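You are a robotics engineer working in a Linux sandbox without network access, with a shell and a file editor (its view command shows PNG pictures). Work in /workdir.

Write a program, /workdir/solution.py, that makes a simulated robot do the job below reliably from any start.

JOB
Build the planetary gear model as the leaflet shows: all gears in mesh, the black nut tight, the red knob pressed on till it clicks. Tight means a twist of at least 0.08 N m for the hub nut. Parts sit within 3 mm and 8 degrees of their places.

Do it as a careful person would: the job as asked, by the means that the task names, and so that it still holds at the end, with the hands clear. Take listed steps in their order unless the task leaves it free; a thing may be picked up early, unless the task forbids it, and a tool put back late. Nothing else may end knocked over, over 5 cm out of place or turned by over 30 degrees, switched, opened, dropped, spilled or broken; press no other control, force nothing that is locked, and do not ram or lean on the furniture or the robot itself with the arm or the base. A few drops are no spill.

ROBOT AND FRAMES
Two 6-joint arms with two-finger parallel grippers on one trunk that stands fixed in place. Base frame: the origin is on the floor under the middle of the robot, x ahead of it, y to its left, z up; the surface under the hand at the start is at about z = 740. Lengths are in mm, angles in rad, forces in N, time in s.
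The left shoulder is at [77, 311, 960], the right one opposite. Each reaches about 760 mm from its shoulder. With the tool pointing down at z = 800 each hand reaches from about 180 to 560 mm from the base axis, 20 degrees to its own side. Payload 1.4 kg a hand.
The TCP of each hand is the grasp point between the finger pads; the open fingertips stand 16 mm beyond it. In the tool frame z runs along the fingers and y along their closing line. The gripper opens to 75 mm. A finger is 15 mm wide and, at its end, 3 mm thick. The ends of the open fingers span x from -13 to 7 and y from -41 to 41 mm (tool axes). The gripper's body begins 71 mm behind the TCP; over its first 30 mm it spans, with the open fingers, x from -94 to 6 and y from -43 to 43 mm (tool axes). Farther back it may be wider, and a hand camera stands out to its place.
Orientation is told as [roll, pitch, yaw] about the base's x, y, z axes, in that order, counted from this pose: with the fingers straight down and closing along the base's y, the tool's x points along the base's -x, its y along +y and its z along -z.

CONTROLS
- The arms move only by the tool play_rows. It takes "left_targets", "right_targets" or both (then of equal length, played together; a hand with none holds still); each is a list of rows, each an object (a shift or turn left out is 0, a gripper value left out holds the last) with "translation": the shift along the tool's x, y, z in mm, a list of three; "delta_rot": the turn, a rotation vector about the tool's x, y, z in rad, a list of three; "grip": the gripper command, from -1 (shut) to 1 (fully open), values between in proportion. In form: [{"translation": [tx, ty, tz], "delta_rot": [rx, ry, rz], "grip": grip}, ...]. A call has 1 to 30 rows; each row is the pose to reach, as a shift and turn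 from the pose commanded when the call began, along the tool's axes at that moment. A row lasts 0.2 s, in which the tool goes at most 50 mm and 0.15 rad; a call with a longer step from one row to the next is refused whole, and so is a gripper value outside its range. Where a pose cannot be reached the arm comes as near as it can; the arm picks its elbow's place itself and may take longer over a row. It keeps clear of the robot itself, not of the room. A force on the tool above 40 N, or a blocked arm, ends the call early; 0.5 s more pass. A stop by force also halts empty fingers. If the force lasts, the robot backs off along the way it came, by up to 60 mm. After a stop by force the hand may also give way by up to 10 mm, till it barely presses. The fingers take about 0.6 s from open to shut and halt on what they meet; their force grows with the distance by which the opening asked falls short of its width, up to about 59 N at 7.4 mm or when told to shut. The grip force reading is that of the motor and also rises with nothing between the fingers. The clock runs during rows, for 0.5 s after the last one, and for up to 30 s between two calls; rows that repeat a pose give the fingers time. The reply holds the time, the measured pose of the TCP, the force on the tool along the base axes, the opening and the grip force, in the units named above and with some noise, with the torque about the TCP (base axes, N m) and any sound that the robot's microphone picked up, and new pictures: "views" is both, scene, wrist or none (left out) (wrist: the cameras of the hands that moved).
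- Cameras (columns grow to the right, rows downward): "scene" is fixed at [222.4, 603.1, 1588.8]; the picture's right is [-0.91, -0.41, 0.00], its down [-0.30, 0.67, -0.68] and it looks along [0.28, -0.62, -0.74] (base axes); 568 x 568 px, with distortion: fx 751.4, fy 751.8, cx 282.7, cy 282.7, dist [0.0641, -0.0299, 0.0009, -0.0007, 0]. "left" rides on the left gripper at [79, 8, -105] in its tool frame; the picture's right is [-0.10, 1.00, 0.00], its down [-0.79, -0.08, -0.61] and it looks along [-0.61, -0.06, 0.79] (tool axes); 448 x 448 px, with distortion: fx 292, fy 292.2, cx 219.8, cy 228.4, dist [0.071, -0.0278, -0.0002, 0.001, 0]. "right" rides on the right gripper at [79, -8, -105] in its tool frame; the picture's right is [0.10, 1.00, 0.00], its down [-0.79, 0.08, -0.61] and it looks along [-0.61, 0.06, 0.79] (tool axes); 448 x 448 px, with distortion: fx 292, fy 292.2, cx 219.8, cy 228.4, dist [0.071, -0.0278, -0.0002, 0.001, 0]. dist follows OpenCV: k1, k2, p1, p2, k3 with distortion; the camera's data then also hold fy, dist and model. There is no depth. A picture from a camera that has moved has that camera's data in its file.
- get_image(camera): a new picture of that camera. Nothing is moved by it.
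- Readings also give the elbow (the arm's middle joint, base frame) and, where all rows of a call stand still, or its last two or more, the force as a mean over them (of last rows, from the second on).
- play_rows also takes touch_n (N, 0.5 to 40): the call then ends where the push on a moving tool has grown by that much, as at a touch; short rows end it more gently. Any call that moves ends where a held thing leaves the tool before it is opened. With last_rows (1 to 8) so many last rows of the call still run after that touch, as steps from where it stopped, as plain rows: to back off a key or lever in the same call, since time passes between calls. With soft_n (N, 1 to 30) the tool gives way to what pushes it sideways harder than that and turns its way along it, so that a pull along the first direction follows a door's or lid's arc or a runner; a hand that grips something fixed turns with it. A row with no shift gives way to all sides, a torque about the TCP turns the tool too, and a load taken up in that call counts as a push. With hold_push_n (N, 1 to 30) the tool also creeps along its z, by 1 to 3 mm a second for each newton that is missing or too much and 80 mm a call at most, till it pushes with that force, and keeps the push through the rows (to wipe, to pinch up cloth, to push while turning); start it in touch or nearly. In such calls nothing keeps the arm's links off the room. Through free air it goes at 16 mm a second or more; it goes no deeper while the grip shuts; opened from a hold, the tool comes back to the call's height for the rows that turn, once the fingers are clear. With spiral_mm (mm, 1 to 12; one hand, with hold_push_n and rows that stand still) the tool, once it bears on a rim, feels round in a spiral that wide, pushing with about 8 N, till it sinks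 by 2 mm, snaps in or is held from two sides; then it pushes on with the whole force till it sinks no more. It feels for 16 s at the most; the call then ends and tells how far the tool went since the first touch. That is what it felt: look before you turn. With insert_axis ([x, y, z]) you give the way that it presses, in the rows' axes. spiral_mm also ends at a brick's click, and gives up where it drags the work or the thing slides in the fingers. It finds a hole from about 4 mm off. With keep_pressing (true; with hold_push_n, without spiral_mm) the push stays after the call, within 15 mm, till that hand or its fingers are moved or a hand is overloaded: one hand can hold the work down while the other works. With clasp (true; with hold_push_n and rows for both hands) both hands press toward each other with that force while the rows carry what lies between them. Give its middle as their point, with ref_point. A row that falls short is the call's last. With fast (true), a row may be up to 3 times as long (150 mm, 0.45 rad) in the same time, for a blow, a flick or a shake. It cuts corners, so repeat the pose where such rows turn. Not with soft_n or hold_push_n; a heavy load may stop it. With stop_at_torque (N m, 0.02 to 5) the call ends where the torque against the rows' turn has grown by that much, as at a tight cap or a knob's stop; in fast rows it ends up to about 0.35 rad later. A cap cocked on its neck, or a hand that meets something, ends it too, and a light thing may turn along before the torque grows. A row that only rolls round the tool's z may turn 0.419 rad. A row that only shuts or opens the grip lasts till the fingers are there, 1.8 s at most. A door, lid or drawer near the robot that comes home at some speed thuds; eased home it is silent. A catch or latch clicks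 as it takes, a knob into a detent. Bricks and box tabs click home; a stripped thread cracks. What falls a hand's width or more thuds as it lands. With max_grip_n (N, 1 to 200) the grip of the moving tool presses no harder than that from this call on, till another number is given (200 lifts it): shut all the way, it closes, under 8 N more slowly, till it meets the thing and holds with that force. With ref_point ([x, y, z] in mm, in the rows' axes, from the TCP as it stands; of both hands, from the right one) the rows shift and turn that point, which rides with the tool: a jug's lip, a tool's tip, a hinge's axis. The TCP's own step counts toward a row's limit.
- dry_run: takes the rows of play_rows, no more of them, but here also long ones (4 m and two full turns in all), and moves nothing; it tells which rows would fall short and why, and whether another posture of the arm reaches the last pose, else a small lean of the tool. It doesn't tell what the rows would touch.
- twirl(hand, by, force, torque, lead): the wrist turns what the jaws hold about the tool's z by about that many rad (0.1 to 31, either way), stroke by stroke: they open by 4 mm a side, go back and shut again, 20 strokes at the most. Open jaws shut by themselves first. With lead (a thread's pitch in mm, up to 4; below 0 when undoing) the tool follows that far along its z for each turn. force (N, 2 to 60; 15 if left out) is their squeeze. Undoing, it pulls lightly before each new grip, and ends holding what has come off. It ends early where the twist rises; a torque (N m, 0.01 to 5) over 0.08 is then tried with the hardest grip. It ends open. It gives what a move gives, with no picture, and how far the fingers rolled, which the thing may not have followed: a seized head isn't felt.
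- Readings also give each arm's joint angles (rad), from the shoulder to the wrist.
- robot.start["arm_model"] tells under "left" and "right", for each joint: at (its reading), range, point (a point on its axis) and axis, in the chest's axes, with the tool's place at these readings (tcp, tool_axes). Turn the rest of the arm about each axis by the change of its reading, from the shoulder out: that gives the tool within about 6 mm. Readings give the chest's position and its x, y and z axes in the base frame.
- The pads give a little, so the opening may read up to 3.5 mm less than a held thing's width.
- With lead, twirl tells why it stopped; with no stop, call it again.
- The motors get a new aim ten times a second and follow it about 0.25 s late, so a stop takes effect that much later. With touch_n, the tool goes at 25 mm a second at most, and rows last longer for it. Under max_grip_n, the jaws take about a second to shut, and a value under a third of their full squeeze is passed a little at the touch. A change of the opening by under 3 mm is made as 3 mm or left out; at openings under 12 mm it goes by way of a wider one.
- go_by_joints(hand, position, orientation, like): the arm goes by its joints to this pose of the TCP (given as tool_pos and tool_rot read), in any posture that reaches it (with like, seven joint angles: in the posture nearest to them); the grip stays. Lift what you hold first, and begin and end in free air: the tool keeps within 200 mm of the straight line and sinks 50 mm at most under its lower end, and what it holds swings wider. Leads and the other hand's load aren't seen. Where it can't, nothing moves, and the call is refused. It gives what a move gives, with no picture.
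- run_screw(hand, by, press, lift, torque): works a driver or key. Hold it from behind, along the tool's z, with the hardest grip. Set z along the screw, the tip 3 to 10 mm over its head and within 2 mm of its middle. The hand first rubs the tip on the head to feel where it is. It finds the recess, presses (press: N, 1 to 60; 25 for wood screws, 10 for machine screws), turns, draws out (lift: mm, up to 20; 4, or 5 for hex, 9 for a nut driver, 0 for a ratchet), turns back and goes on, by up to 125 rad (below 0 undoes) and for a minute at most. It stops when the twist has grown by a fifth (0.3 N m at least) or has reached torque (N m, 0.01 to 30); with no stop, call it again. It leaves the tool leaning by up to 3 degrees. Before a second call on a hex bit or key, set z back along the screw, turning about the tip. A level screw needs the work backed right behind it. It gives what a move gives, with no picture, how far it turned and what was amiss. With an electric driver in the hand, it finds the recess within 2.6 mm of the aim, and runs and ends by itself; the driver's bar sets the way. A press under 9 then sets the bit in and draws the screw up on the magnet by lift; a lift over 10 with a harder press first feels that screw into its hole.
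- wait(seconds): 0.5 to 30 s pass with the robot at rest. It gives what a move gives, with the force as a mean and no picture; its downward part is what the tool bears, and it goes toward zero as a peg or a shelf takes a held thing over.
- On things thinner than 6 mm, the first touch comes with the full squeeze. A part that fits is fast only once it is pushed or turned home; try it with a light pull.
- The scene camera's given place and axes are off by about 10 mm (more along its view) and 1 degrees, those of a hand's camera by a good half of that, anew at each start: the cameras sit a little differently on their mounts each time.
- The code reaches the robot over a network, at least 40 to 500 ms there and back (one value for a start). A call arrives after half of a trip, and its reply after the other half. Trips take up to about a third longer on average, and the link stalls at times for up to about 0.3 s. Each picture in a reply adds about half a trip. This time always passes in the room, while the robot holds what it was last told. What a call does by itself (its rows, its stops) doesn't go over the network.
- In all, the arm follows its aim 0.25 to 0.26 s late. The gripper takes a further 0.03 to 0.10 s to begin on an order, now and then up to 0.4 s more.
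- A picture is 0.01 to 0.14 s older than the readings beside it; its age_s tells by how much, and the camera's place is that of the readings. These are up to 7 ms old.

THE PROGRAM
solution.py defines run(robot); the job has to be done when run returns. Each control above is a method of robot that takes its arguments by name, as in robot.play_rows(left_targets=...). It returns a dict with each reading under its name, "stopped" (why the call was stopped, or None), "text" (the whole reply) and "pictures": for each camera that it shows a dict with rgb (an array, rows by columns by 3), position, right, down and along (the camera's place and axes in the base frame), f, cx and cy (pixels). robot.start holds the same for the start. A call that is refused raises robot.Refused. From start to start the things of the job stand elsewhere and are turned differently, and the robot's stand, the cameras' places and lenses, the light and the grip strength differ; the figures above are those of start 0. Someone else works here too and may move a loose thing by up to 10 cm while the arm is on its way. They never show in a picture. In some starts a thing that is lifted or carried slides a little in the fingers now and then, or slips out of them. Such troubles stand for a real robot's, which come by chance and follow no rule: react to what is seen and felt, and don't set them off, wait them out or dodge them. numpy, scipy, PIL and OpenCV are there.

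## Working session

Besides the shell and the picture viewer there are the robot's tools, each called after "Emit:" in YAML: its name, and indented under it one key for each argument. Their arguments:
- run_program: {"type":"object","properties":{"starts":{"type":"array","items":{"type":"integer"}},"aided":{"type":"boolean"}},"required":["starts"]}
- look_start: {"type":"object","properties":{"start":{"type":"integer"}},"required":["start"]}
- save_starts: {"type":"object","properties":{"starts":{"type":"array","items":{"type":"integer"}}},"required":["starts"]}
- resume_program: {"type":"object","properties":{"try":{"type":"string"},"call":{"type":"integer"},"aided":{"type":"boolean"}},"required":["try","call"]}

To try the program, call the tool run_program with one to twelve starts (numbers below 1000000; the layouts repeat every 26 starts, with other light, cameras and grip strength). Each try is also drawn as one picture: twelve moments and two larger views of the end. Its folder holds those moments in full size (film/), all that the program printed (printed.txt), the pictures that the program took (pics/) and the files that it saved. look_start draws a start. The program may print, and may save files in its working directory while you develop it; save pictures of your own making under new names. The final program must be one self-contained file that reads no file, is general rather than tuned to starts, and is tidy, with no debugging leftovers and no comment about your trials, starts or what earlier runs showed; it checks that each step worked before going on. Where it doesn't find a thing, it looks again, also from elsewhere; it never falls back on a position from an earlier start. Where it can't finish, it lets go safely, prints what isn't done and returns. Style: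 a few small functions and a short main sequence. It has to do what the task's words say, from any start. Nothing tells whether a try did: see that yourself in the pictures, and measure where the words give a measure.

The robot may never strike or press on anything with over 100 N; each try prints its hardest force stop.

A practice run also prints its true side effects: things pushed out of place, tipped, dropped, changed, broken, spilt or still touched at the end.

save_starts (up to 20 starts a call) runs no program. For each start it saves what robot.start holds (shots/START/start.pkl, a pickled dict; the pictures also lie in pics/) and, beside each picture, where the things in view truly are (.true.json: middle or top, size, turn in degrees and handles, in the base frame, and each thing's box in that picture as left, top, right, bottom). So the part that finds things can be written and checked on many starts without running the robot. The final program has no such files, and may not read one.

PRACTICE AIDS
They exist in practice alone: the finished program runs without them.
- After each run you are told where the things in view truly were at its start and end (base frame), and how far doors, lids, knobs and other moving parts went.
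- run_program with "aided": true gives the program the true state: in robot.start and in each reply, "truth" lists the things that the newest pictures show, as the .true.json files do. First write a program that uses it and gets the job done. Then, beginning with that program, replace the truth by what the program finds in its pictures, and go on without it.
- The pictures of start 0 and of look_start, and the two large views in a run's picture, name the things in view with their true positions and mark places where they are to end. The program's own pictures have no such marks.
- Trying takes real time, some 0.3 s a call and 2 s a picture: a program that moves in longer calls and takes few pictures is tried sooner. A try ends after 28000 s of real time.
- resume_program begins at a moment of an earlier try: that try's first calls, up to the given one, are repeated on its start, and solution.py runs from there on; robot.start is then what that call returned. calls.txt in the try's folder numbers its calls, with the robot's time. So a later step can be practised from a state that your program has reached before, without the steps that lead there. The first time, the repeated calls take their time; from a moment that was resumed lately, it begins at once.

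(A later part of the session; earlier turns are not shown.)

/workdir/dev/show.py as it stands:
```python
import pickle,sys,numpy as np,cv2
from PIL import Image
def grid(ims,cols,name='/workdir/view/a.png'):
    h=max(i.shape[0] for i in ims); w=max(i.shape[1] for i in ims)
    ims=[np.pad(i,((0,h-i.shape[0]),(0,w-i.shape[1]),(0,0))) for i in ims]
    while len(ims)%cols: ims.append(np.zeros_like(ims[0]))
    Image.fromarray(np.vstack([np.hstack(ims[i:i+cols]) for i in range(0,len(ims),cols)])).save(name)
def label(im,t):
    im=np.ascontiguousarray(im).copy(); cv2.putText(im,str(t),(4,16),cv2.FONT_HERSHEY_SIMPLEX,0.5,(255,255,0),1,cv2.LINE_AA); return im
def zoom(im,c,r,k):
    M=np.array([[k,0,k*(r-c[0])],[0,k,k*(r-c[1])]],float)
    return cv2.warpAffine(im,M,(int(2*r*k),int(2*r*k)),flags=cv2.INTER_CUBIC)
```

Emit:
run_program:
  starts: [26,27,28,29,30,31,32,33,34,35,36,37]
  aided: true

```text
start 26: the program ran to its end; ended at 1508 s after 730 calls; force stops 0; side effects: none; picture: runs/025_start26/film.png
truly, at the start (base frame, mm): gear base middle [521.0, -78.0, 772.0], turned 89.0 degrees; ball bearing middle [460.0, 162.0, 755.0], turned -90.0 degrees; planet gear middle [659.0, -18.0, 748.0], turned -6.0 degrees; ball bearing middle [460.0, 110.0, 755.0], turned -90.0 degrees; planet gear middle [393.0, 223.0, 748.0], turned -34.0 degrees; ball bearing middle [460.0, 58.0, 755.0], turned -90.0 degrees; planet gear middle [543.0, 252.0, 748.0], turned 46.0 degrees; sun gear middle [646.0, 237.0, 758.0], turned 27.0 degrees; ring gear middle [529.0, -305.0, 747.0], turned -88.0 degrees; three-armed keeper middle [571.0, 97.0, 744.0], turned 71.0 degrees; crank arm middle [283.0, -109.0, 750.0], turned 23.0 degrees; hub nut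 middle [353.0, -162.0, 747.0], turned 11.0 degrees; crank knob middle [333.0, -370.0, 749.0], turned -165.0 degrees
truly, at the end (base frame, mm): gear base middle [331.0, 21.0, 772.0], turned -95.0 degrees; planet gear middle [310.0, -8.0, 763.0], turned -80.0 degrees; planet gear middle [367.0, 19.0, 763.0], turned -70.0 degrees; planet gear middle [315.0, 53.0, 763.0], turned 51.0 degrees; sun gear middle [331.0, 21.0, 773.0], turned -26.0 degrees; ring gear middle [334.0, 21.0, 761.0], turned -33.0 degrees; three-armed keeper middle [326.0, 33.0, 775.0], turned 25.0 degrees; crank arm middle [351.0, 35.0, 790.0], turned 34.0 degrees; hub nut middle [331.0, 21.0, 799.0], turned 22.0 degrees; crank knob middle [375.0, 51.0, 802.0], turned 22.0 degrees
The model is built.

start 27: the program ran to its end; ended at 900 s after 435 calls; force stops 0; side effects: none; picture: runs/025_start27/film.png
truly, at the start (base frame, mm): gear base middle [354.0, -185.0, 772.0], turned -160.0 degrees; ball bearing middle [460.0, 112.0, 755.0], turned -90.0 degrees; planet gear middle [630.0, -82.0, 748.0], turned 90.0 degrees; ball bearing middle [460.0, 60.0, 755.0], turned -90.0 degrees; planet gear middle [559.0, 204.0, 748.0], turned -173.0 degrees; ball bearing middle [460.0, 8.0, 755.0], turned -90.0 degrees; planet gear middle [369.0, 7.0, 748.0], turned -162.0 degrees; sun gear middle [363.0, 162.0, 758.0], turned 169.0 degrees; ring gear middle [587.0, -298.0, 747.0], turned 30.0 degrees; three-armed keeper middle [601.0, 50.0, 744.0], turned 107.0 degrees; crank arm middle [712.0, -482.0, 750.0], turned 15.0 degrees; hub nut middle [625.0, -170.0, 747.0], turned 130.0 degrees; crank knob middle [528.0, -121.0, 749.0], turned 139.0 degrees
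truly, at the end (base frame, mm): gear base middle [353.0, -185.0, 772.0], turned -160.0 degrees; ball bearing middle [318.0, -179.0, 759.0], turned 154.0 degrees; ball bearing middle [377.0, -158.0, 759.0], turned -10.0 degrees; planet gear middle [559.0, 204.0, 748.0], turned -173.0 degrees; ball bearing middle [366.0, -219.0, 759.0], turned -42.0 degrees; planet gear middle [365.0, -220.0, 763.0], turned 124.0 degrees; sun gear middle [363.0, 162.0, 758.0], turned 169.0 degrees; ring gear middle [587.0, -298.0, 747.0], turned 30.0 degrees; three-armed keeper middle [601.0, 50.0, 744.0], turned 107.0 degrees
Stopped: the planet keeps moving. Not done: the planet put on, the planet put on, the sun put on, the ring put on, the keeper put on, the crank put on, the nut put on, the nut tightened, the knob put on

start 28: the program ran to its end; ended at 2665 s after 1197 calls; force stops 3, the hardest at 40 N; side effects: none; picture: runs/025_start28/film.png
truly, at the start (base frame, mm): gear base middle [355.0, -198.0, 772.0], turned 115.0 degrees; ball bearing middle [460.0, 162.0, 755.0], turned -90.0 degrees; planet gear middle [382.0, 20.0, 748.0], turned 52.0 degrees; ball bearing middle [460.0, 126.0, 752.0], turned -92.0 degrees; planet gear middle [670.0, -52.0, 748.0], turned -171.0 degrees; ball bearing middle [467.0, 79.0, 748.0], turned -84.0 degrees; planet gear middle [533.0, 59.0, 748.0], turned 7.0 degrees; sun gear middle [455.0, -27.0, 758.0], turned 113.0 degrees; ring gear middle [619.0, -185.0, 747.0], turned -19.0 degrees; three-armed keeper middle [636.0, 127.0, 744.0], turned 83.0 degrees; crank arm middle [488.0, -113.0, 750.0], turned 100.0 degrees; hub nut middle [631.0, -384.0, 747.0], turned 114.0 degrees; crank knob middle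 [499.0, -275.0, 749.0], turned 172.0 degrees
truly, at the end (base frame, mm): gear base middle [340.0, -100.0, 772.0], turned 110.0 degrees; planet gear middle [306.0, -113.0, 763.0], turned 20.0 degrees; ball bearing middle [376.0, -87.0, 757.0], turned 48.0 degrees; planet gear middle [346.0, -65.0, 763.0], turned -132.0 degrees; planet gear middle [368.0, -123.0, 762.0], turned -69.0 degrees; sun gear middle [340.0, -101.0, 772.0], turned 170.0 degrees; ring gear middle [341.0, -100.0, 761.0], turned -90.0 degrees; three-armed keeper middle [342.0, -88.0, 775.0], turned -10.0 degrees; crank arm middle [355.0, -83.0, 790.0], turned 50.0 degrees; hub nut middle [340.0, -100.0, 799.0], turned 154.0 degrees; crank knob middle [374.0, -61.0, 802.0], turned 111.0 degrees
The model is built.

start 29: the program ran to its end; ended at 1397 s after 687 calls; force stops 0; side effects: none; picture: runs/025_start29/film.png
truly, at the start (base frame, mm): gear base middle [327.0, 45.0, 772.0], turned 162.0 degrees; ball bearing middle [466.0, 299.0, 752.0], turned -85.0 degrees; planet gear middle [563.0, 365.0, 748.0], turned -8.0 degrees; ball bearing middle [460.0, 260.0, 755.0], turned -90.0 degrees; planet gear middle [632.0, 412.0, 748.0], turned 4.0 degrees; ball bearing middle [460.0, 208.0, 755.0], turned -90.0 degrees; planet gear middle [621.0, -34.0, 748.0], turned 80.0 degrees; sun gear middle [623.0, 125.0, 758.0], turned -141.0 degrees; ring gear middle [613.0, -176.0, 747.0], turned 17.0 degrees; three-armed keeper middle [551.0, 241.0, 744.0], turned 87.0 degrees; crank arm middle [534.0, 27.0, 750.0], turned 146.0 degrees; hub nut middle [400.0, -107.0, 747.0], turned 124.0 degrees; crank knob middle [370.0, -220.0, 749.0], turned -80.0 degrees
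truly, at the end (base frame, mm): gear base middle [325.0, 47.0, 772.0], turned 154.0 degrees; planet gear middle [361.0, 48.0, 763.0], turned -164.0 degrees; planet gear middle [305.0, 77.0, 763.0], turned -63.0 degrees; planet gear middle [310.0, 15.0, 763.0], turned 147.0 degrees; sun gear middle [325.0, 47.0, 773.0], turned -105.0 degrees; ring gear middle [324.0, 49.0, 761.0], turned 114.0 degrees; three-armed keeper middle [318.0, 58.0, 775.0], turned 34.0 degrees; crank arm middle [342.0, 30.0, 790.0], turned -45.0 degrees; hub nut middle [325.0, 47.0, 799.0], turned 142.0 degrees; crank knob middle [363.0, 10.0, 802.0], turned 178.0 degrees
The model is built.

start 30: the program ran to its end; ended at 1563 s after 723 calls; force stops 0; side effects: none; picture: runs/025_start30/film.png
truly, at the start (base frame, mm): gear base middle [562.0, -8.0, 772.0], turned 146.0 degrees; ball bearing middle [460.0, 262.0, 755.0], turned -90.0 degrees; planet gear middle [357.0, 170.0, 748.0], turned -108.0 degrees; ball bearing middle [460.0, 210.0, 755.0], turned -90.0 degrees; planet gear middle [331.0, 267.0, 748.0], turned -103.0 degrees; ball bearing middle [460.0, 158.0, 755.0], turned -90.0 degrees; planet gear middle [407.0, 11.0, 748.0], turned -66.0 degrees; sun gear middle [507.0, 316.0, 758.0], turned -112.0 degrees; ring gear middle [448.0, -363.0, 747.0], turned -157.0 degrees; three-armed keeper middle [638.0, 257.0, 744.0], turned 90.0 degrees; crank arm middle [331.0, -108.0, 750.0], turned 126.0 degrees; hub nut middle [573.0, -232.0, 747.0], turned -178.0 degrees; crank knob middle [531.0, -187.0, 749.0], turned 102.0 degrees
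truly, at the end (base frame, mm): gear base middle [383.0, 436.0, 772.0], turned -150.0 degrees; planet gear middle [401.0, 467.0, 763.0], turned -48.0 degrees; planet gear middle [401.0, 404.0, 763.0], turned -136.0 degrees; planet gear middle [347.0, 436.0, 763.0], turned -48.0 degrees; sun gear middle [383.0, 435.0, 772.0], turned -102.0 degrees; ring gear middle [383.0, 436.0, 761.0], turned -26.0 degrees; three-armed keeper middle [370.0, 436.0, 775.0], turned 90.0 degrees; crank arm middle [360.0, 428.0, 790.0], turned -162.0 degrees; hub nut middle [383.0, 436.0, 799.0], turned 46.0 degrees; crank knob middle [333.0, 419.0, 802.0], turned 39.0 degrees
The model is built.

start 31: the program ran to its end; ended at 1183 s after 601 calls; force stops 0; side effects: none; picture: runs/025_start31/film.png
truly, at the start (base frame, mm): gear base middle [388.0, -272.0, 772.0], turned 85.0 degrees; ball bearing middle [460.0, 162.0, 755.0], turned -90.0 degrees; planet gear middle [366.0, 120.0, 748.0], turned -129.0 degrees; ball bearing middle [460.0, 110.0, 755.0], turned -90.0 degrees; planet gear middle [411.0, 230.0, 748.0], turned -111.0 degrees; ball bearing middle [460.0, 58.0, 755.0], turned -90.0 degrees; planet gear middle [390.0, -134.0, 748.0], turned -164.0 degrees; sun gear middle [284.0, 87.0, 758.0], turned 94.0 degrees; ring gear middle [708.0, -388.0, 747.0], turned 29.0 degrees; three-armed keeper middle [612.0, 133.0, 744.0], turned 105.0 degrees; crank arm middle [535.0, -126.0, 750.0], turned 179.0 degrees; hub nut middle [440.0, -386.0, 747.0], turned -98.0 degrees; crank knob middle [555.0, -172.0, 749.0], turned -110.0 degrees
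truly, at the end (base frame, mm): gear base middle [388.0, -272.0, 772.0], turned 85.0 degrees; planet gear middle [403.0, -304.0, 763.0], turned -95.0 degrees; planet gear middle [408.0, -242.0, 763.0], turned -160.0 degrees; planet gear middle [353.0, -268.0, 763.0], turned 169.0 degrees; sun gear middle [388.0, -272.0, 772.0], turned 28.0 degrees; ring gear middle [389.0, -271.0, 761.0], turned 85.0 degrees; three-armed keeper middle [612.0, 133.0, 744.0], turned 105.0 degrees; crank arm middle [535.0, -126.0, 750.0], turned 179.0 degrees; hub nut middle [440.0, -386.0, 747.0], turned -98.0 degrees
Stopped: the keeper keeps moving. Not done: the keeper put on, the crank put on, the nut put on, the nut tightened, the knob put on

start 32: the program ran to its end; ended at 446 s after 233 calls; force stops 0; side effects: none; picture: runs/025_start32/film.png
truly, at the start (base frame, mm): gear base middle [635.0, 28.0, 772.0], turned 0.0 degrees; ball bearing middle [515.0, 248.0, 752.0], turned -90.0 degrees; planet gear middle [683.0, 175.0, 748.0], turned -73.0 degrees; ball bearing middle [510.0, 210.0, 755.0], turned -90.0 degrees; planet gear middle [566.0, 270.0, 748.0], turned -92.0 degrees; ball bearing middle [510.0, 158.0, 755.0], turned -90.0 degrees; planet gear middle [410.0, -3.0, 748.0], turned 54.0 degrees; sun gear middle [384.0, 95.0, 758.0], turned -4.0 degrees; ring gear middle [627.0, -191.0, 747.0], turned -165.0 degrees; three-armed keeper middle [691.0, 280.0, 744.0], turned 91.0 degrees; crank arm middle [461.0, -198.0, 750.0], turned -149.0 degrees; hub nut middle [473.0, 3.0, 747.0], turned -32.0 degrees; crank knob middle [585.0, -334.0, 749.0], turned -163.0 degrees
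truly, at the end (base frame, mm): gear base middle [399.0, 419.0, 772.0], turned 90.0 degrees; planet gear middle [683.0, 175.0, 748.0], turned -73.0 degrees; planet gear middle [566.0, 270.0, 748.0], turned -92.0 degrees; ball bearing middle [363.0, 419.0, 759.0], turned -76.0 degrees; planet gear middle [410.0, -3.0, 748.0], turned 54.0 degrees; sun gear middle [384.0, 95.0, 758.0], turned -4.0 degrees; three-armed keeper middle [691.0, 280.0, 744.0], turned 91.0 degrees; crank arm middle [461.0, -198.0, 750.0], turned -149.0 degrees; hub nut middle [473.0, 3.0, 747.0], turned -32.0 degrees; crank knob middle [585.0, -334.0, 749.0], turned -163.0 degrees
Stopped: the bearing is out of reach. Not done: the bearing put on, the bearing put on, the planet put on, the planet put on, the planet put on, the sun put on, the ring put on, the keeper put on, the crank put on, the nut put on, the nut tightened, the knob put on

start 33: the program ran to its end; ended at 1386 s after 915 calls; force stops 0; side effects: none; picture: runs/025_start33/film.png
truly, at the start (base frame, mm): gear base middle [629.0, 42.0, 772.0], turned -79.0 degrees; ball bearing middle [460.0, 312.0, 755.0], turned -90.0 degrees; planet gear middle [605.0, 414.0, 748.0], turned -142.0 degrees; ball bearing middle [460.0, 260.0, 755.0], turned -90.0 degrees; planet gear middle [341.0, 80.0, 748.0], turned 36.0 degrees; ball bearing middle [460.0, 208.0, 755.0], turned -90.0 degrees; planet gear middle [574.0, 178.0, 748.0], turned -83.0 degrees; sun gear middle [447.0, 100.0, 758.0], turned -31.0 degrees; ring gear middle [639.0, -178.0, 747.0], turned -94.0 degrees; three-armed keeper middle [560.0, 292.0, 744.0], turned 61.0 degrees; crank arm middle [467.0, -209.0, 750.0], turned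 153.0 degrees; hub nut middle [472.0, -96.0, 747.0], turned -174.0 degrees; crank knob middle [376.0, -89.0, 749.0], turned 131.0 degrees
truly, at the end (base frame, mm): gear base middle [380.0, 440.0, 772.0], turned -8.0 degrees; ball bearing middle [460.0, 312.0, 755.0], turned -90.0 degrees; planet gear middle [605.0, 414.0, 748.0], turned -142.0 degrees; ball bearing middle [385.0, 475.0, 759.0], turned -11.0 degrees; planet gear middle [341.0, 80.0, 748.0], turned 36.0 degrees; ball bearing middle [346.0, 426.0, 759.0], turned -25.0 degrees; planet gear middle [574.0, 178.0, 748.0], turned -83.0 degrees; sun gear middle [389.0, 130.0, 758.0], turned -30.0 degrees; ring gear middle [639.0, -178.0, 747.0], turned -94.0 degrees; three-armed keeper middle [560.0, 292.0, 744.0], turned 61.0 degrees; crank arm middle [467.0, -209.0, 750.0], turned 153.0 degrees; hub nut middle [472.0, -96.0, 747.0], turned -174.0 degrees; crank knob middle [376.0, -89.0, 749.0], turned 131.0 degrees
Stopped: the bearing is nowhere to be seen. Not done: the bearing put on, the planet put on, the planet put on, the planet put on, the sun put on, the ring put on, the keeper put on, the crank put on, the nut put on, the nut tightened, the knob put on

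start 34: the program ran to its end; ended at 1523 s after 769 calls; force stops 0; side effects: none; picture: runs/025_start34/film.png
truly, at the start (base frame, mm): gear base middle [529.0, -158.0, 772.0], turned -18.0 degrees; ball bearing middle [460.0, 112.0, 755.0], turned -90.0 degrees; planet gear middle [386.0, 59.0, 748.0], turned 172.0 degrees; ball bearing middle [460.0, 60.0, 755.0], turned -90.0 degrees; planet gear middle [502.0, 239.0, 748.0], turned 125.0 degrees; ball bearing middle [460.0, 8.0, 755.0], turned -90.0 degrees; planet gear middle [685.0, -23.0, 748.0], turned 74.0 degrees; sun gear middle [365.0, -68.0, 758.0], turned 110.0 degrees; ring gear middle [587.0, -361.0, 747.0], turned -1.0 degrees; three-armed keeper middle [560.0, 109.0, 744.0], turned 75.0 degrees; crank arm middle [377.0, -229.0, 750.0], turned -40.0 degrees; hub nut middle [451.0, -290.0, 747.0], turned -155.0 degrees; crank knob middle [417.0, -438.0, 749.0], turned 122.0 degrees
truly, at the end (base frame, mm): gear base middle [347.0, 232.0, 772.0], turned 28.0 degrees; planet gear middle [328.0, 202.0, 763.0], turned 132.0 degrees; planet gear middle [330.0, 264.0, 763.0], turned 71.0 degrees; planet gear middle [383.0, 231.0, 763.0], turned 160.0 degrees; sun gear middle [347.0, 232.0, 772.0], turned 104.0 degrees; ring gear middle [347.0, 232.0, 761.0], turned -168.0 degrees; three-armed keeper middle [341.0, 244.0, 775.0], turned 28.0 degrees; crank arm middle [324.0, 238.0, 790.0], turned 164.0 degrees; hub nut middle [347.0, 232.0, 799.0], turned -66.0 degrees; crank knob middle [296.0, 246.0, 802.0], turned 90.0 degrees
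The model is built.

start 35: the program ran to its end; ended at 1673 s after 757 calls; force stops 0; side effects: none; picture: runs/025_start35/film.png
truly, at the start (base frame, mm): gear base middle [607.0, -52.0, 772.0], turned -13.0 degrees; ball bearing middle [460.0, 162.0, 755.0], turned -90.0 degrees; planet gear middle [353.0, 239.0, 748.0], turned -137.0 degrees; ball bearing middle [460.0, 110.0, 755.0], turned -90.0 degrees; planet gear middle [424.0, -11.0, 748.0], turned -24.0 degrees; ball bearing middle [460.0, 58.0, 755.0], turned -90.0 degrees; planet gear middle [453.0, -225.0, 748.0], turned 61.0 degrees; sun gear middle [292.0, 20.0, 758.0], turned 48.0 degrees; ring gear middle [578.0, -320.0, 747.0], turned -71.0 degrees; three-armed keeper middle [660.0, 161.0, 744.0], turned 84.0 degrees; crank arm middle [616.0, -194.0, 750.0], turned 1.0 degrees; hub nut middle [422.0, -127.0, 747.0], turned 164.0 degrees; crank knob middle [421.0, -347.0, 749.0], turned 88.0 degrees
truly, at the end (base frame, mm): gear base middle [447.0, 395.0, 772.0], turned 25.0 degrees; planet gear middle [432.0, 428.0, 763.0], turned -94.0 degrees; planet gear middle [427.0, 365.0, 763.0], turned 26.0 degrees; planet gear middle [483.0, 392.0, 763.0], turned -154.0 degrees; sun gear middle [448.0, 395.0, 772.0], turned 114.0 degrees; ring gear middle [447.0, 395.0, 761.0], turned 15.0 degrees; three-armed keeper middle [442.0, 406.0, 775.0], turned 25.0 degrees; crank arm middle [424.0, 397.0, 790.0], turned 174.0 degrees; hub nut middle [447.0, 395.0, 799.0], turned -112.0 degrees; crank knob middle [395.0, 400.0, 802.0], turned -52.0 degrees
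The model is built.

start 36: the program ran to its end; ended at 1256 s after 715 calls; force stops 0; side effects: none; picture: runs/025_start36/film.png
truly, at the start (base frame, mm): gear base middle [386.0, -43.0, 772.0], turned 106.0 degrees; ball bearing middle [460.0, 212.0, 755.0], turned -90.0 degrees; planet gear middle [511.0, 231.0, 748.0], turned 78.0 degrees; ball bearing middle [460.0, 160.0, 755.0], turned -90.0 degrees; planet gear middle [538.0, -58.0, 748.0], turned -12.0 degrees; ball bearing middle [458.0, 122.0, 752.0], turned -88.0 degrees; planet gear middle [752.0, 192.0, 748.0], turned -100.0 degrees; sun gear middle [370.0, 165.0, 758.0], turned -7.0 degrees; ring gear middle [612.0, -309.0, 747.0], turned 3.0 degrees; three-armed keeper middle [611.0, 179.0, 744.0], turned 90.0 degrees; crank arm middle [508.0, -217.0, 750.0], turned -100.0 degrees; hub nut middle [575.0, -209.0, 747.0], turned 107.0 degrees; crank knob middle [399.0, -290.0, 749.0], turned -49.0 degrees
truly, at the end (base frame, mm): gear base middle [385.0, -42.0, 772.0], turned 106.0 degrees; ball bearing middle [393.0, -7.0, 759.0], turned -104.0 degrees; planet gear middle [410.0, -67.0, 763.0], turned 47.0 degrees; planet gear middle [350.0, -52.0, 763.0], turned -119.0 degrees; planet gear middle [683.0, 205.0, 748.0], turned -98.0 degrees; sun gear middle [370.0, 165.0, 758.0], turned -7.0 degrees; ring gear middle [612.0, -309.0, 747.0], turned 3.0 degrees; three-armed keeper middle [611.0, 179.0, 744.0], turned 90.0 degrees; crank arm middle [508.0, -217.0, 750.0], turned -100.0 degrees; hub nut middle [575.0, -209.0, 747.0], turned 107.0 degrees; crank knob middle [399.0, -290.0, 749.0], turned -49.0 degrees
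Stopped: the planet isn't where it was. Not done: the planet put on, the sun put on, the ring put on, the keeper put on, the crank put on, the nut put on, the nut tightened, the knob put on

start 37: the program ran to its end; ended at 2305 s after 1115 calls; force stops 0; side effects: none; picture: runs/025_start37/film.png
truly, at the start (base frame, mm): gear base middle [591.0, -135.0, 772.0], turned 130.0 degrees; ball bearing middle [460.0, 112.0, 755.0], turned -90.0 degrees; planet gear middle [352.0, 59.0, 748.0], turned -162.0 degrees; ball bearing middle [460.0, 60.0, 755.0], turned -90.0 degrees; planet gear middle [340.0, -51.0, 748.0], turned 67.0 degrees; ball bearing middle [460.0, 8.0, 755.0], turned -90.0 degrees; planet gear middle [519.0, 190.0, 748.0], turned -179.0 degrees; sun gear middle [730.0, 121.0, 758.0], turned 72.0 degrees; ring gear middle [581.0, -375.0, 747.0], turned -71.0 degrees; three-armed keeper middle [602.0, 80.0, 744.0], turned 90.0 degrees; crank arm middle [374.0, -392.0, 750.0], turned 118.0 degrees; hub nut middle [378.0, -154.0, 747.0], turned -117.0 degrees; crank knob middle [436.0, -360.0, 749.0], turned -171.0 degrees
truly, at the end (base frame, mm): gear base middle [399.0, 329.0, 772.0], turned -177.0 degrees; planet gear middle [429.0, 348.0, 763.0], turned -99.0 degrees; planet gear middle [367.0, 346.0, 763.0], turned 108.0 degrees; planet gear middle [400.0, 293.0, 763.0], turned -131.0 degrees; sun gear middle [399.0, 329.0, 772.0], turned 134.0 degrees; ring gear middle [399.0, 330.0, 761.0], turned 97.0 degrees; three-armed keeper middle [388.0, 335.0, 775.0], turned 63.0 degrees; crank arm middle [376.0, 323.0, 790.0], turned -166.0 degrees; hub nut middle [399.0, 329.0, 799.0], turned -43.0 degrees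; crank knob middle [348.0, 316.0, 802.0], turned 17.0 degrees
The model is built.
```

```bash
cd /workdir; ls; ls runs | tail -15; wc -l src/*.py; cat dev/build.sh; cat dev/ed.py; cat dev/lib.py
```

```text
__pycache__
dev
pics
runs
shots
solution.py
src
start0
view
024_start20
024_start23
024_start8
025_start26
025_start27
025_start28
025_start29
025_start30
025_start31
025_start32
025_start33
025_start34
025_start35
025_start36
025_start37
   84 src/a_geo.py
   71 src/b_shape.py
  133 src/c_parts.py
  200 src/d_see.py
   50 src/e_kin.py
  174 src/f_arm.py
  317 src/g_bench.py
  134 src/h_plan.py
  152 src/i_work.py
  228 src/j_build.py
   41 src/x_dev.py
   38 src/y_main.py
   14 src/z_probe.py
   14 src/z_res.py
   17 src/z_try.py
 1667 total
#!/bin/bash
# usage: build.sh [extra last file]  (dev build keeps '# dev' lines)
cd /workdir/src; cat [a-y]_*.py $1 > ../solution.py; python -m py_compile ../solution.py && wc -l ../solution.py
def sub(path, old, new, count=1):
    path='/workdir/src/'+path; s=open(path).read()
    assert s.count(old)>=1, (path, old)
    open(path,'w').write(s.replace(old,new,count))
def between(path, a, b, new):
    path='/workdir/src/'+path; s=open(path).read()
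    i=s.index(a); j=s.index(b,i) if b else len(s)
    open(path,'w').write(s[:i]+new+s[j:])
import os,sys,glob,pickle,time
os.environ['DEVLIB']='1'; os.environ['OMP_NUM_THREADS']='1'; os.environ['OPENBLAS_NUM_THREADS']='1'
exec(compile(''.join(open(f).read() for f in sorted(glob.glob('/workdir/src/[a-x]_*.py'))),'src','exec'))
from show import *
cv2.setNumThreads(1)
np.set_printoptions(precision=2,suppress=True,linewidth=200)
def load(run): return pickle.load(open(f'/workdir/runs/{run}/pics.pkl','rb'))
def overlay(view,items,others=(),size=400,r=None,bright=1.0):
    at=np.concatenate([Edges(view,m,f,others,spacing=1.2).at for m,f in items])
    if not len(at): at=np.array([[0,0],[447,447.]])
    c=(at.max(0)+at.min(0))/2; r=r or (at.max(0)-at.min(0)).max()/2+6; k=size/2/r
    im=cv2.warpAffine((255*(view.rgb/255.)**bright).astype(np.uint8),np.array([[k,0,k*(r-c[0])],[0,k,k*(r-c[1])]]),(size,size),flags=cv2.INTER_CUBIC)
    for u,v in (at-c+r)*k: cv2.circle(im,(int(u*16),int(v*16)),11,(0,255,255),-1,cv2.LINE_AA,4)
    return im
PAL=np.uint8([(200,160,95),(128,128,128),(255,255,255),(0,0,0),(255,110,0),(255,255,0),(0,60,255),(0,200,0),(255,0,0),(0,255,255)])
from kin import rmat
def toolread(o,side): return pose(o[side+'_tool_pos'],rmat(o[side+'_tool_rot']))
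def refine(fn,P,free,groups,its=(2,1.5,1,1,0.7,0.7),ps=1.0,smooth=None):
    """groups: dict(views,frame,sig); fn(P,view)->Mesh"""
    P=dict(P); P0=dict(P); n=len(free); N=n+6*len(groups); F0=[g['frame'] for g in groups]
    for width in its:
        data=[]; cache={}
        for i,g in enumerate(groups):
            for v in g['views']:
                key=round(getattr(v,'opening',0),1)
                if key not in cache: cache[key]=fn(P,v),[fn(dict(P,**{k:P[k]+1e-3}),v) for k in free]
                mesh,dm=cache[key]; f=g['frame']
                e=Edges(v,mesh,f,spacing=1.5)
                if not len(e.at): continue
                off,st=e.seen(np.ceil(3*width)); Jm=np.zeros((len(off),N)); Jm[:,n+6*i:n+6*i+6]=e.slopes(f)
                for j,m in enumerate(dm):
                    x=m.ends[e.index]; Jm[:,j]=((v.project(carry(f,x[:,0]*(1-e.share)+x[:,1]*e.share))-e.at)*e.across).sum(1)/1e-3
                data.append((Jm,off,st))
        Jm,off,st=[np.concatenate(x) for x in zip(*data)]
        prior=np.diag(1/np.r_[np.full(n,ps),np.concatenate([g['sig'] for g in groups])]**2); step=np.zeros(N)
        back=np.r_[[P0[k]-P[k] for k in free],np.concatenate([gap(g['frame'],g.get('prior',f)) for g,f in zip(groups,F0)])]
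        for _ in range(8):
            pull=st*np.exp(-0.5*((off-(Jm@step)[:,None])/width)**2); w=pull.sum(1)/(pull.sum(1)+.3); t=(pull*off).sum(1)/(pull.sum(1)+1e-9)
            step=np.linalg.solve(Jm.T*w@Jm/width**2+prior,Jm.T*w@t/width**2+prior@back)
        for j,k in enumerate(free): P[k]+=step[j]
        for i,g in enumerate(groups): g['frame']=nudged(g['frame'],step[n+6*i:n+6*i+6])
    print(' '.join('%s=%.2f'%(k,P[k]) for k in free),'w %.2f rms %.2f'%(w.mean(),np.sqrt((w*(t-Jm@step)**2).sum()/w.sum())))
    return P
def rays_of(v,px):
    K=np.array([[v.focal[0],0,v.centre[0]],[0,v.focal[1],v.centre[1]],[0,0,1]])
    return np.c_[cv2.undistortPoints(np.array(px,float).reshape(-1,1,2),K,np.array(v.dist,float)).reshape(-1,2),np.ones(len(px))]
class FakeArm: pass
def vload(run,n):
    d=pickle.load(open(f'/workdir/runs/{run}/v%03d.pkl'%n,'rb'))
    v=View(dict(rgb=d['rgb'],f=d['focal'][0],fy=d['focal'][1],cx=d['centre'][0],cy=d['centre'][1],dist=d['dist'],position=d['pose'][:3,3],right=d['pose'][:3,0],down=d['pose'][:3,1],along=d['pose'][:3,2]))
    v.d=d; v.tool=d['tool']; v.opening=d['opening']; v.number=n; v.joints=d['joints']
    v.blockers=[(fingers(v.opening),v.tool),(BODY,v.tool)]
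    K={k.name:k for k in globals().values() if isinstance(k,Kind)}
    v.parts=[Part(K[k],f) for k,f in d['parts'] if k in K]; v.load=d['load'] and Part(K[d['load'][0]],v.tool@d['load'][1])
    return v
```

```bash
cd /workdir; cat src/a_geo.py src/b_shape.py src/c_parts.py
```

```text
"""Builds the planetary gear model: every part is found, gripped, lined up and checked by the hand cameras."""
from collections import namedtuple
from contextlib import suppress
from copy import copy
from functools import cached_property, lru_cache, partial
from itertools import product

import cv2
import numpy as np
from scipy import ndimage
from scipy.optimize import least_squares
from scipy.spatial.transform import Rotation


# ---------------------------------------------------------------- frames (4 x 4 matrices; mm and rad)

def turn(vector):
    return cv2.Rodrigues(np.array(vector, float))[0]


def turn_of(frame):
    return Rotation.from_matrix(frame[:3, :3]).as_rotvec()


def pose(position=(0, 0, 0), rotation=np.eye(3)):
    frame = np.eye(4)
    frame[:3, :3], frame[:3, 3] = rotation, position
    return frame


def flat(x=0.0, y=0.0, z=0.0, yaw=0.0):
    return pose([x, y, z], turn([0, 0, yaw]))


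def tipped(pitch):
    return pose(rotation=turn([0, pitch, 0]))


def inv(frame):
    return pose(-frame[:3, :3].T @ frame[:3, 3], frame[:3, :3].T)


def carry(frame, points):
    return np.asarray(points, float) @ frame[:3, :3].T + frame[:3, 3]


def nudged(frame, step):
    """The frame shifted by step[:3] and turned about its own origin by step[3:], both in outer axes."""
    return pose(frame[:3, 3] + step[:3], turn(step[3:]) @ frame[:3, :3])


def gap(start, end):
    """The step that nudges start onto end."""
    return np.r_[end[:3, 3] - start[:3, 3], turn_of(end[:3, :3] @ start[:3, :3].T)]


def raised(frame, height):
    return flat(z=height) @ frame


def yaw_of(frame):
    return np.arctan2(frame[1, 0], frame[0, 0])


def tilt_of(frame):
    return np.arccos(np.clip(frame[2, 2], -1, 1))


def wrap(angle, period=2 * np.pi):
    return (angle + period / 2) % period - period / 2


def length(vector):
    return np.linalg.norm(vector, axis=-1)


def unit(vector):
    return vector / np.maximum(length(vector), 1e-9)[..., None]


def circle(count, period=2 * np.pi):
    return np.arange(count) * period / count


# ---------------------------------------------------------------- shapes

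WOOD, GREY, WHITE, BLACK, ORANGE, YELLOW, BLUE, GREEN, RED, STEEL = range(10)


class Mesh:
    """Quads and their edges, from stacks of closed loops. A solid is (loops, paint of each band)."""

    def __init__(self, *solids):
        quads, paints, ends, sides, count = [], [], [], [], 0
        for loops, paint in solids:
            bands, size = len(loops) - 1, loops.shape[1]
            ahead = np.roll(loops, -1, 1)
            index = count + np.arange(bands * size).reshape(bands, size)
            quads.append(np.stack([loops[:-1], ahead[:-1], ahead[1:], loops[1:]], 2).reshape(-1, 4, 3))
            paints.append(np.repeat(np.broadcast_to(paint, bands), size))
            for far, beside in (ahead[:-1], np.roll(index, 1, 0)), (loops[1:], np.roll(index, 1, 1)):
                ends.append(np.stack([loops[:-1], far], 2).reshape(-1, 2, 3))
                sides.append(np.stack([index, beside], 2).reshape(-1, 2))
            count += bands * size
        self.solids = solids
        self.quads, self.paints = np.concatenate(quads), np.concatenate(paints)
        self.ends, self.sides = np.concatenate(ends), np.concatenate(sides)
        self.normals = unit(np.cross(self.quads[:, 2] - self.quads[:, 0], self.quads[:, 3] - self.quads[:, 1]))
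        one, other = self.sides.T
        self.sharp = ((self.normals[one] * self.normals[other]).sum(1) < 0.8) | (self.paints[one] != self.paints[other])


def joined(placed):
    return Mesh(*[(carry(frame, loops), paint) for mesh, frame in placed for loops, paint in mesh.solids])


def lathe(profile, paint, at=(0, 0), count=36):
    """A turned solid from (radius, z) pairs: out along the bottom, up, and in along the top.
    A negative radius stands for a hexagon of that half width."""
    angles = circle(count)
    loops = []
    for radius, z in profile:
        radii = radius if radius >= 0 else -radius / np.cos(wrap(angles - np.pi / 6, np.pi / 3))
        loops.append(np.c_[at[0] + radii * np.cos(angles), at[1] + radii * np.sin(angles), np.full(count, z)])
    return np.array(loops), paint


def stack(sections, paint, yaw=0.0):
    """A solid from (convex outline, z) sections, bottom first."""
    loops = [np.c_[outline, np.full(len(outline), z)] for outline, z in sections]
    lids = [np.tile(loop.mean(0), (len(loop), 1)) for loop in (loops[0], loops[-1])]
    return carry(flat(yaw=yaw), [lids[0], *loops, lids[1]]), paint


def slab(outline, bottom, top, paint, yaw=0.0):
    return stack([(outline, bottom), (outline, top)], paint, yaw)


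def mirrored(*half):
    """A whole outline from its half at y > 0, given in order of rising x."""
    return np.r_[np.array(half) * [1, -1], np.array(half)[::-1]]


def rounded(half_x, half_y, radius):
    angles = np.linspace(0, np.pi / 2, 6)
    corner = np.c_[half_x - radius + radius * np.cos(angles), half_y - radius + radius * np.sin(angles)]
    return np.r_[corner, corner[::-1] * [-1, 1], -corner, corner[::-1] * [1, -1]]


def teeth(count, outline, height, taper, paint):
    thin = outline * [1, 0.2]
    sections = [(thin, 0), (outline, taper), (outline, height - taper), (thin, height)]
    return [stack(sections, paint, yaw) for yaw in circle(count)]


# ---------------------------------------------------------------- the hand and the parts

TABLE, PLATE = 740.0, 15.0
PINS = [36 * np.array([np.cos(angle), np.sin(angle)]) for angle in circle(3) + np.pi / 2]
POSTS = [(-52, 0), (0, 0), (52, 0)]
TOOTH = mirrored((14.1, 2.5), (17.5, 2.2), (20.4, 0.6))
# A finger's sections in the tool's frame: z, back, front, and its inner and outer face beyond half the opening.
FINGER = [(-71, -80, 7, 2.6, 30), (-46, -55, 7, 1.8, 21.5), (-28.8, -37.6, 7, 1.25, 13.8), (-12.8, -26.6, 7, 0.75, 7.45),
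          (-0.8, -19.5, 6.9, 0.4, 5.4), (7.2, -11.5, 6.9, 0.15, 4), (13.2, -4.9, 6.9, 0, 2.9), (15.7, -2, 3.5, 0, 2.4)]
PAD = np.array([-1.0, 0, 9.5])  # the middle of the round fingertip
BODY = Mesh(slab(mirrored((-94, 80), (9, 80)), -100, -46, BLACK))


def fingers(opening):
    return Mesh(*[stack([(mirrored((back, (outer - inner) / 2), (front, (outer - inner) / 2))
                          + [0, side * (opening + inner + outer) / 2], z) for z, back, front, inner, outer in FINGER], BLACK)
                  for side in (-1, 1)])


@lru_cache(64)
def hand_points(opening):
    """Points on the fingers and, with room to spare, round the gripper's body and the camera, in the tool's frame."""
    points = [(x, y, -63) for x in np.linspace(-102, 10, 11) for y in np.linspace(-50, 50, 10)]
    points += [(x, y, z) for x, z in ((62, -84), (84, -88), (103, -101)) for y in np.linspace(-30, 30, 5)]
    for z in *range(-68, 0, 6), *range(0, 17, 2):
        back, front, inner, outer = [np.interp(z, *np.array(FINGER).T[[0, column]]) for column in range(1, 5)]
        points += [(x, side * (opening / 2 + y), z) for x in np.linspace(back, front, 7)
                   for y in (inner, (inner + outer) / 2, outer) for side in (-1, 1)]
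    return np.array(points)


class Kind:
    """A sort of part: its mesh and colours; the turns (degrees) after which its outline repeats (0 if round) and
    after which it is the same; how many turns between those only its edges tell apart; and how it may lie."""

    def __init__(self, name, solids, colours, period, same, twins=1, rests=(np.eye(4),)):
        self.name, self.mesh, self.colours, self.rests = name, Mesh(*solids), colours, rests
        self.period, self.same, self.twins = np.radians(period), np.radians(same), twins
        self.points = np.unique(self.mesh.quads.reshape(-1, 3).round(), axis=0)
        self.middle = (self.points.min(0) + self.points.max(0)) / 2 * [period == 360, 0, 1]
        self.radius = length((self.points - self.middle)[:, :2]).max()


BASE = Kind("base", [slab(rounded(74.2, 74.2, 7.5), 1.5, PLATE, GREY),
                     lathe([(0, PLATE), (3.8, PLATE), (3.8, 62.8), (2.9, 64), (0, 64)], STEEL, count=18),
                     *[lathe([(0, PLATE), (6, PLATE), (6, 15.4), (3.8, 15.4), (3.8, 39.8), (2.2, 41.5), (0, 41.5)], STEEL, at, 18)
                       for at in PINS]], [GREY, WHITE, BLACK], 90, 360, 4)
RACK = Kind("rack", [slab(rounded(75, 18, 4), 1.5, 5, GREY),
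                     *[lathe([(0, 5), (6.4, 5), (6.4, 12), (2.7, 12), (2.7, 18), (0, 18)], GREY, at, 18) for at in POSTS]],
            [GREY, WHITE, BLACK], 180, 180)
BEARING = Kind("bearing", [lathe([(4.24, 0), (10.73, 0), (10.73, 7), (9, 7), (6.13, 7), (4.24, 7), (4.24, 0)],
                                 [STEEL, STEEL, STEEL, BLACK, STEEL, STEEL])], [GREY, BLACK], 0, 1)
PLANET = Kind("planet", [lathe([(10.8, 0), (14.6, 0), (14.6, 14), (8, 14), (8, 15.5), (4.4, 15.5), (4.4, 8), (10.8, 8), (10.8, 0)], ORANGE),
                         *teeth(12, TOOTH, 14, 2.6, ORANGE)], [ORANGE], 0, 30, 3)
SUN = Kind("sun", [lathe([(4.2, 0), (14.6, 0), (14.6, 15), (10, 15), (10, 27), (-7, 27), (-7, 35), (-6.1, 37), (-4.2, 37), (4.2, 0)], YELLOW),
                   *teeth(12, TOOTH, 15.2, 2.9, YELLOW)], [YELLOW], 0, 60, 6)
RING = Kind("ring", [lathe([(56.9, 0), (64.5, 0), (64.5, 15), (56.9, 15), (56.9, 0)], BLUE, count=72),
                     *teeth(36, mirrored((51.3, 1), (57.2, 3.7)), 15, 2, BLUE)], [BLUE], 0, 10, 3)
KEEPER = Kind("keeper", [lathe([(10.55, 0), (17, 0), (17, 9), (10.55, 9), (10.55, 0)], WHITE),
                         *[lathe([(4.15, 0), (9.5, 0), (9.5, 9), (4.15, 9), (4.15, 0)], WHITE, at, 24) for at in PINS],
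                         *[slab(mirrored((near, 6.5), (far, 6.5)), 0, 9, WHITE, yaw)
                           for yaw in circle(3) + np.pi / 2 for near, far in ((12, 31), (41, 63))]], [WHITE], 120, 120)
CRANK = Kind("crank", [lathe([(-7.3, 0), (13, 0), (13, 10), (-7.3, 10), (-7.3, 0)], GREEN),
                       slab(mirrored((9, 6.8), (57.2, 6.8), (60, 3.9)), 0, 10, GREEN),
                       lathe([(0, 10), (3, 10), (3, 19), (2, 20), (0, 20)], GREEN, (52, 0), 18)], [GREEN], 360, 360)
NUT = Kind("nut", [lathe([(4.35, 0), (8, 0), (8, 3.9), (14.25, 3.9), (14.25, 15), (4.35, 15), (4.35, 0)], BLACK)], [BLACK], 0, 1)
KNOB = Kind("knob", [lathe([(0, 11), (3.8, 11), (3.8, 0), (7.9, 0), (8, 12), (9.4, 15.5), (9.4, 22.5), (7.5, 26), (0, 26)], RED)],
            [RED], 0, 1, rests=(flat(-13, 0, 8) @ tipped(1.5), np.eye(4)))


class Part:
    """A thing on the table. Once it is built in, its seat is its frame in the base's."""

    def __init__(self, kind, frame, lost=False):
        self.kind, self.frame, self.seat, self.lost = kind, frame, None, lost

    @property
    def centre(self):
        return carry(self.frame, self.kind.middle)

    @property
    def points(self):
        return carry(self.frame, self.kind.points)

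    @property
    def sunk(self):
        """How far the arms' errors make it seem to lie under the table's top."""
        return max(TABLE - self.points[:, 2].min(), 0)

    @property
    def placed(self):
        return self.kind.mesh, self.frame


def on_table(frame):
    """The frame of a part set level on the table; only the knob may lie on its side."""
    if tilt_of(frame) < 1:
        return flat(*frame[:2, 3], TABLE, yaw_of(frame))
    return flat(*carry(frame, KNOB.middle)[:2], TABLE, np.arctan2(*frame[1::-1, 2])) @ KNOB.rests[0]


def spun(kind, frame, yaw):
    """The frame of a part turned about the vertical through its middle."""
    middle = pose(carry(frame, kind.middle))
    return middle @ flat(yaw=yaw) @ inv(middle) @ frame


def turned_like(kind, frame, old):
    """Of the frames in which the part is just the same, the one that is turned most like the old one."""
    if tilt_of(frame) > 1:
        return frame
    yaw = yaw_of(inv(frame) @ old)
    return frame @ flat(yaw=yaw - wrap(yaw, kind.same))


class Relief:
    """The height of the parts over the table on a grid of 1 mm, widened by a margin."""

    CORNER, SHAPE = np.array([50, -700]), (900, 1400)

    def __init__(self, parts, margin):
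        quads = np.concatenate([np.zeros((0, 4, 3))] + [carry(part.frame, part.kind.mesh.quads[part.kind.mesh.normals @ part.frame[2, :3] > 0.05])
                                                        for part in parts if not part.lost])
        heights = np.full(self.SHAPE, TABLE, np.float32)
        for quad in quads[quads[:, :, 2].max(1).argsort()]:
            cv2.fillConvexPoly(heights, (quad[:, :2] - self.CORNER)[:, ::-1].round().astype(np.int32), quad[:, 2].max())
        self.heights = cv2.dilate(heights, cv2.getStructuringElement(cv2.MORPH_ELLIPSE if margin < 9 else cv2.MORPH_RECT, (2 * margin + 1,) * 2))

    def headroom(self, points):
        cells = np.clip((points[:, :2] - self.CORNER).round().astype(int), 0, np.subtract(self.SHAPE, 1))
        return (points[:, 2] - self.heights[tuple(cells.T)]).min()
```

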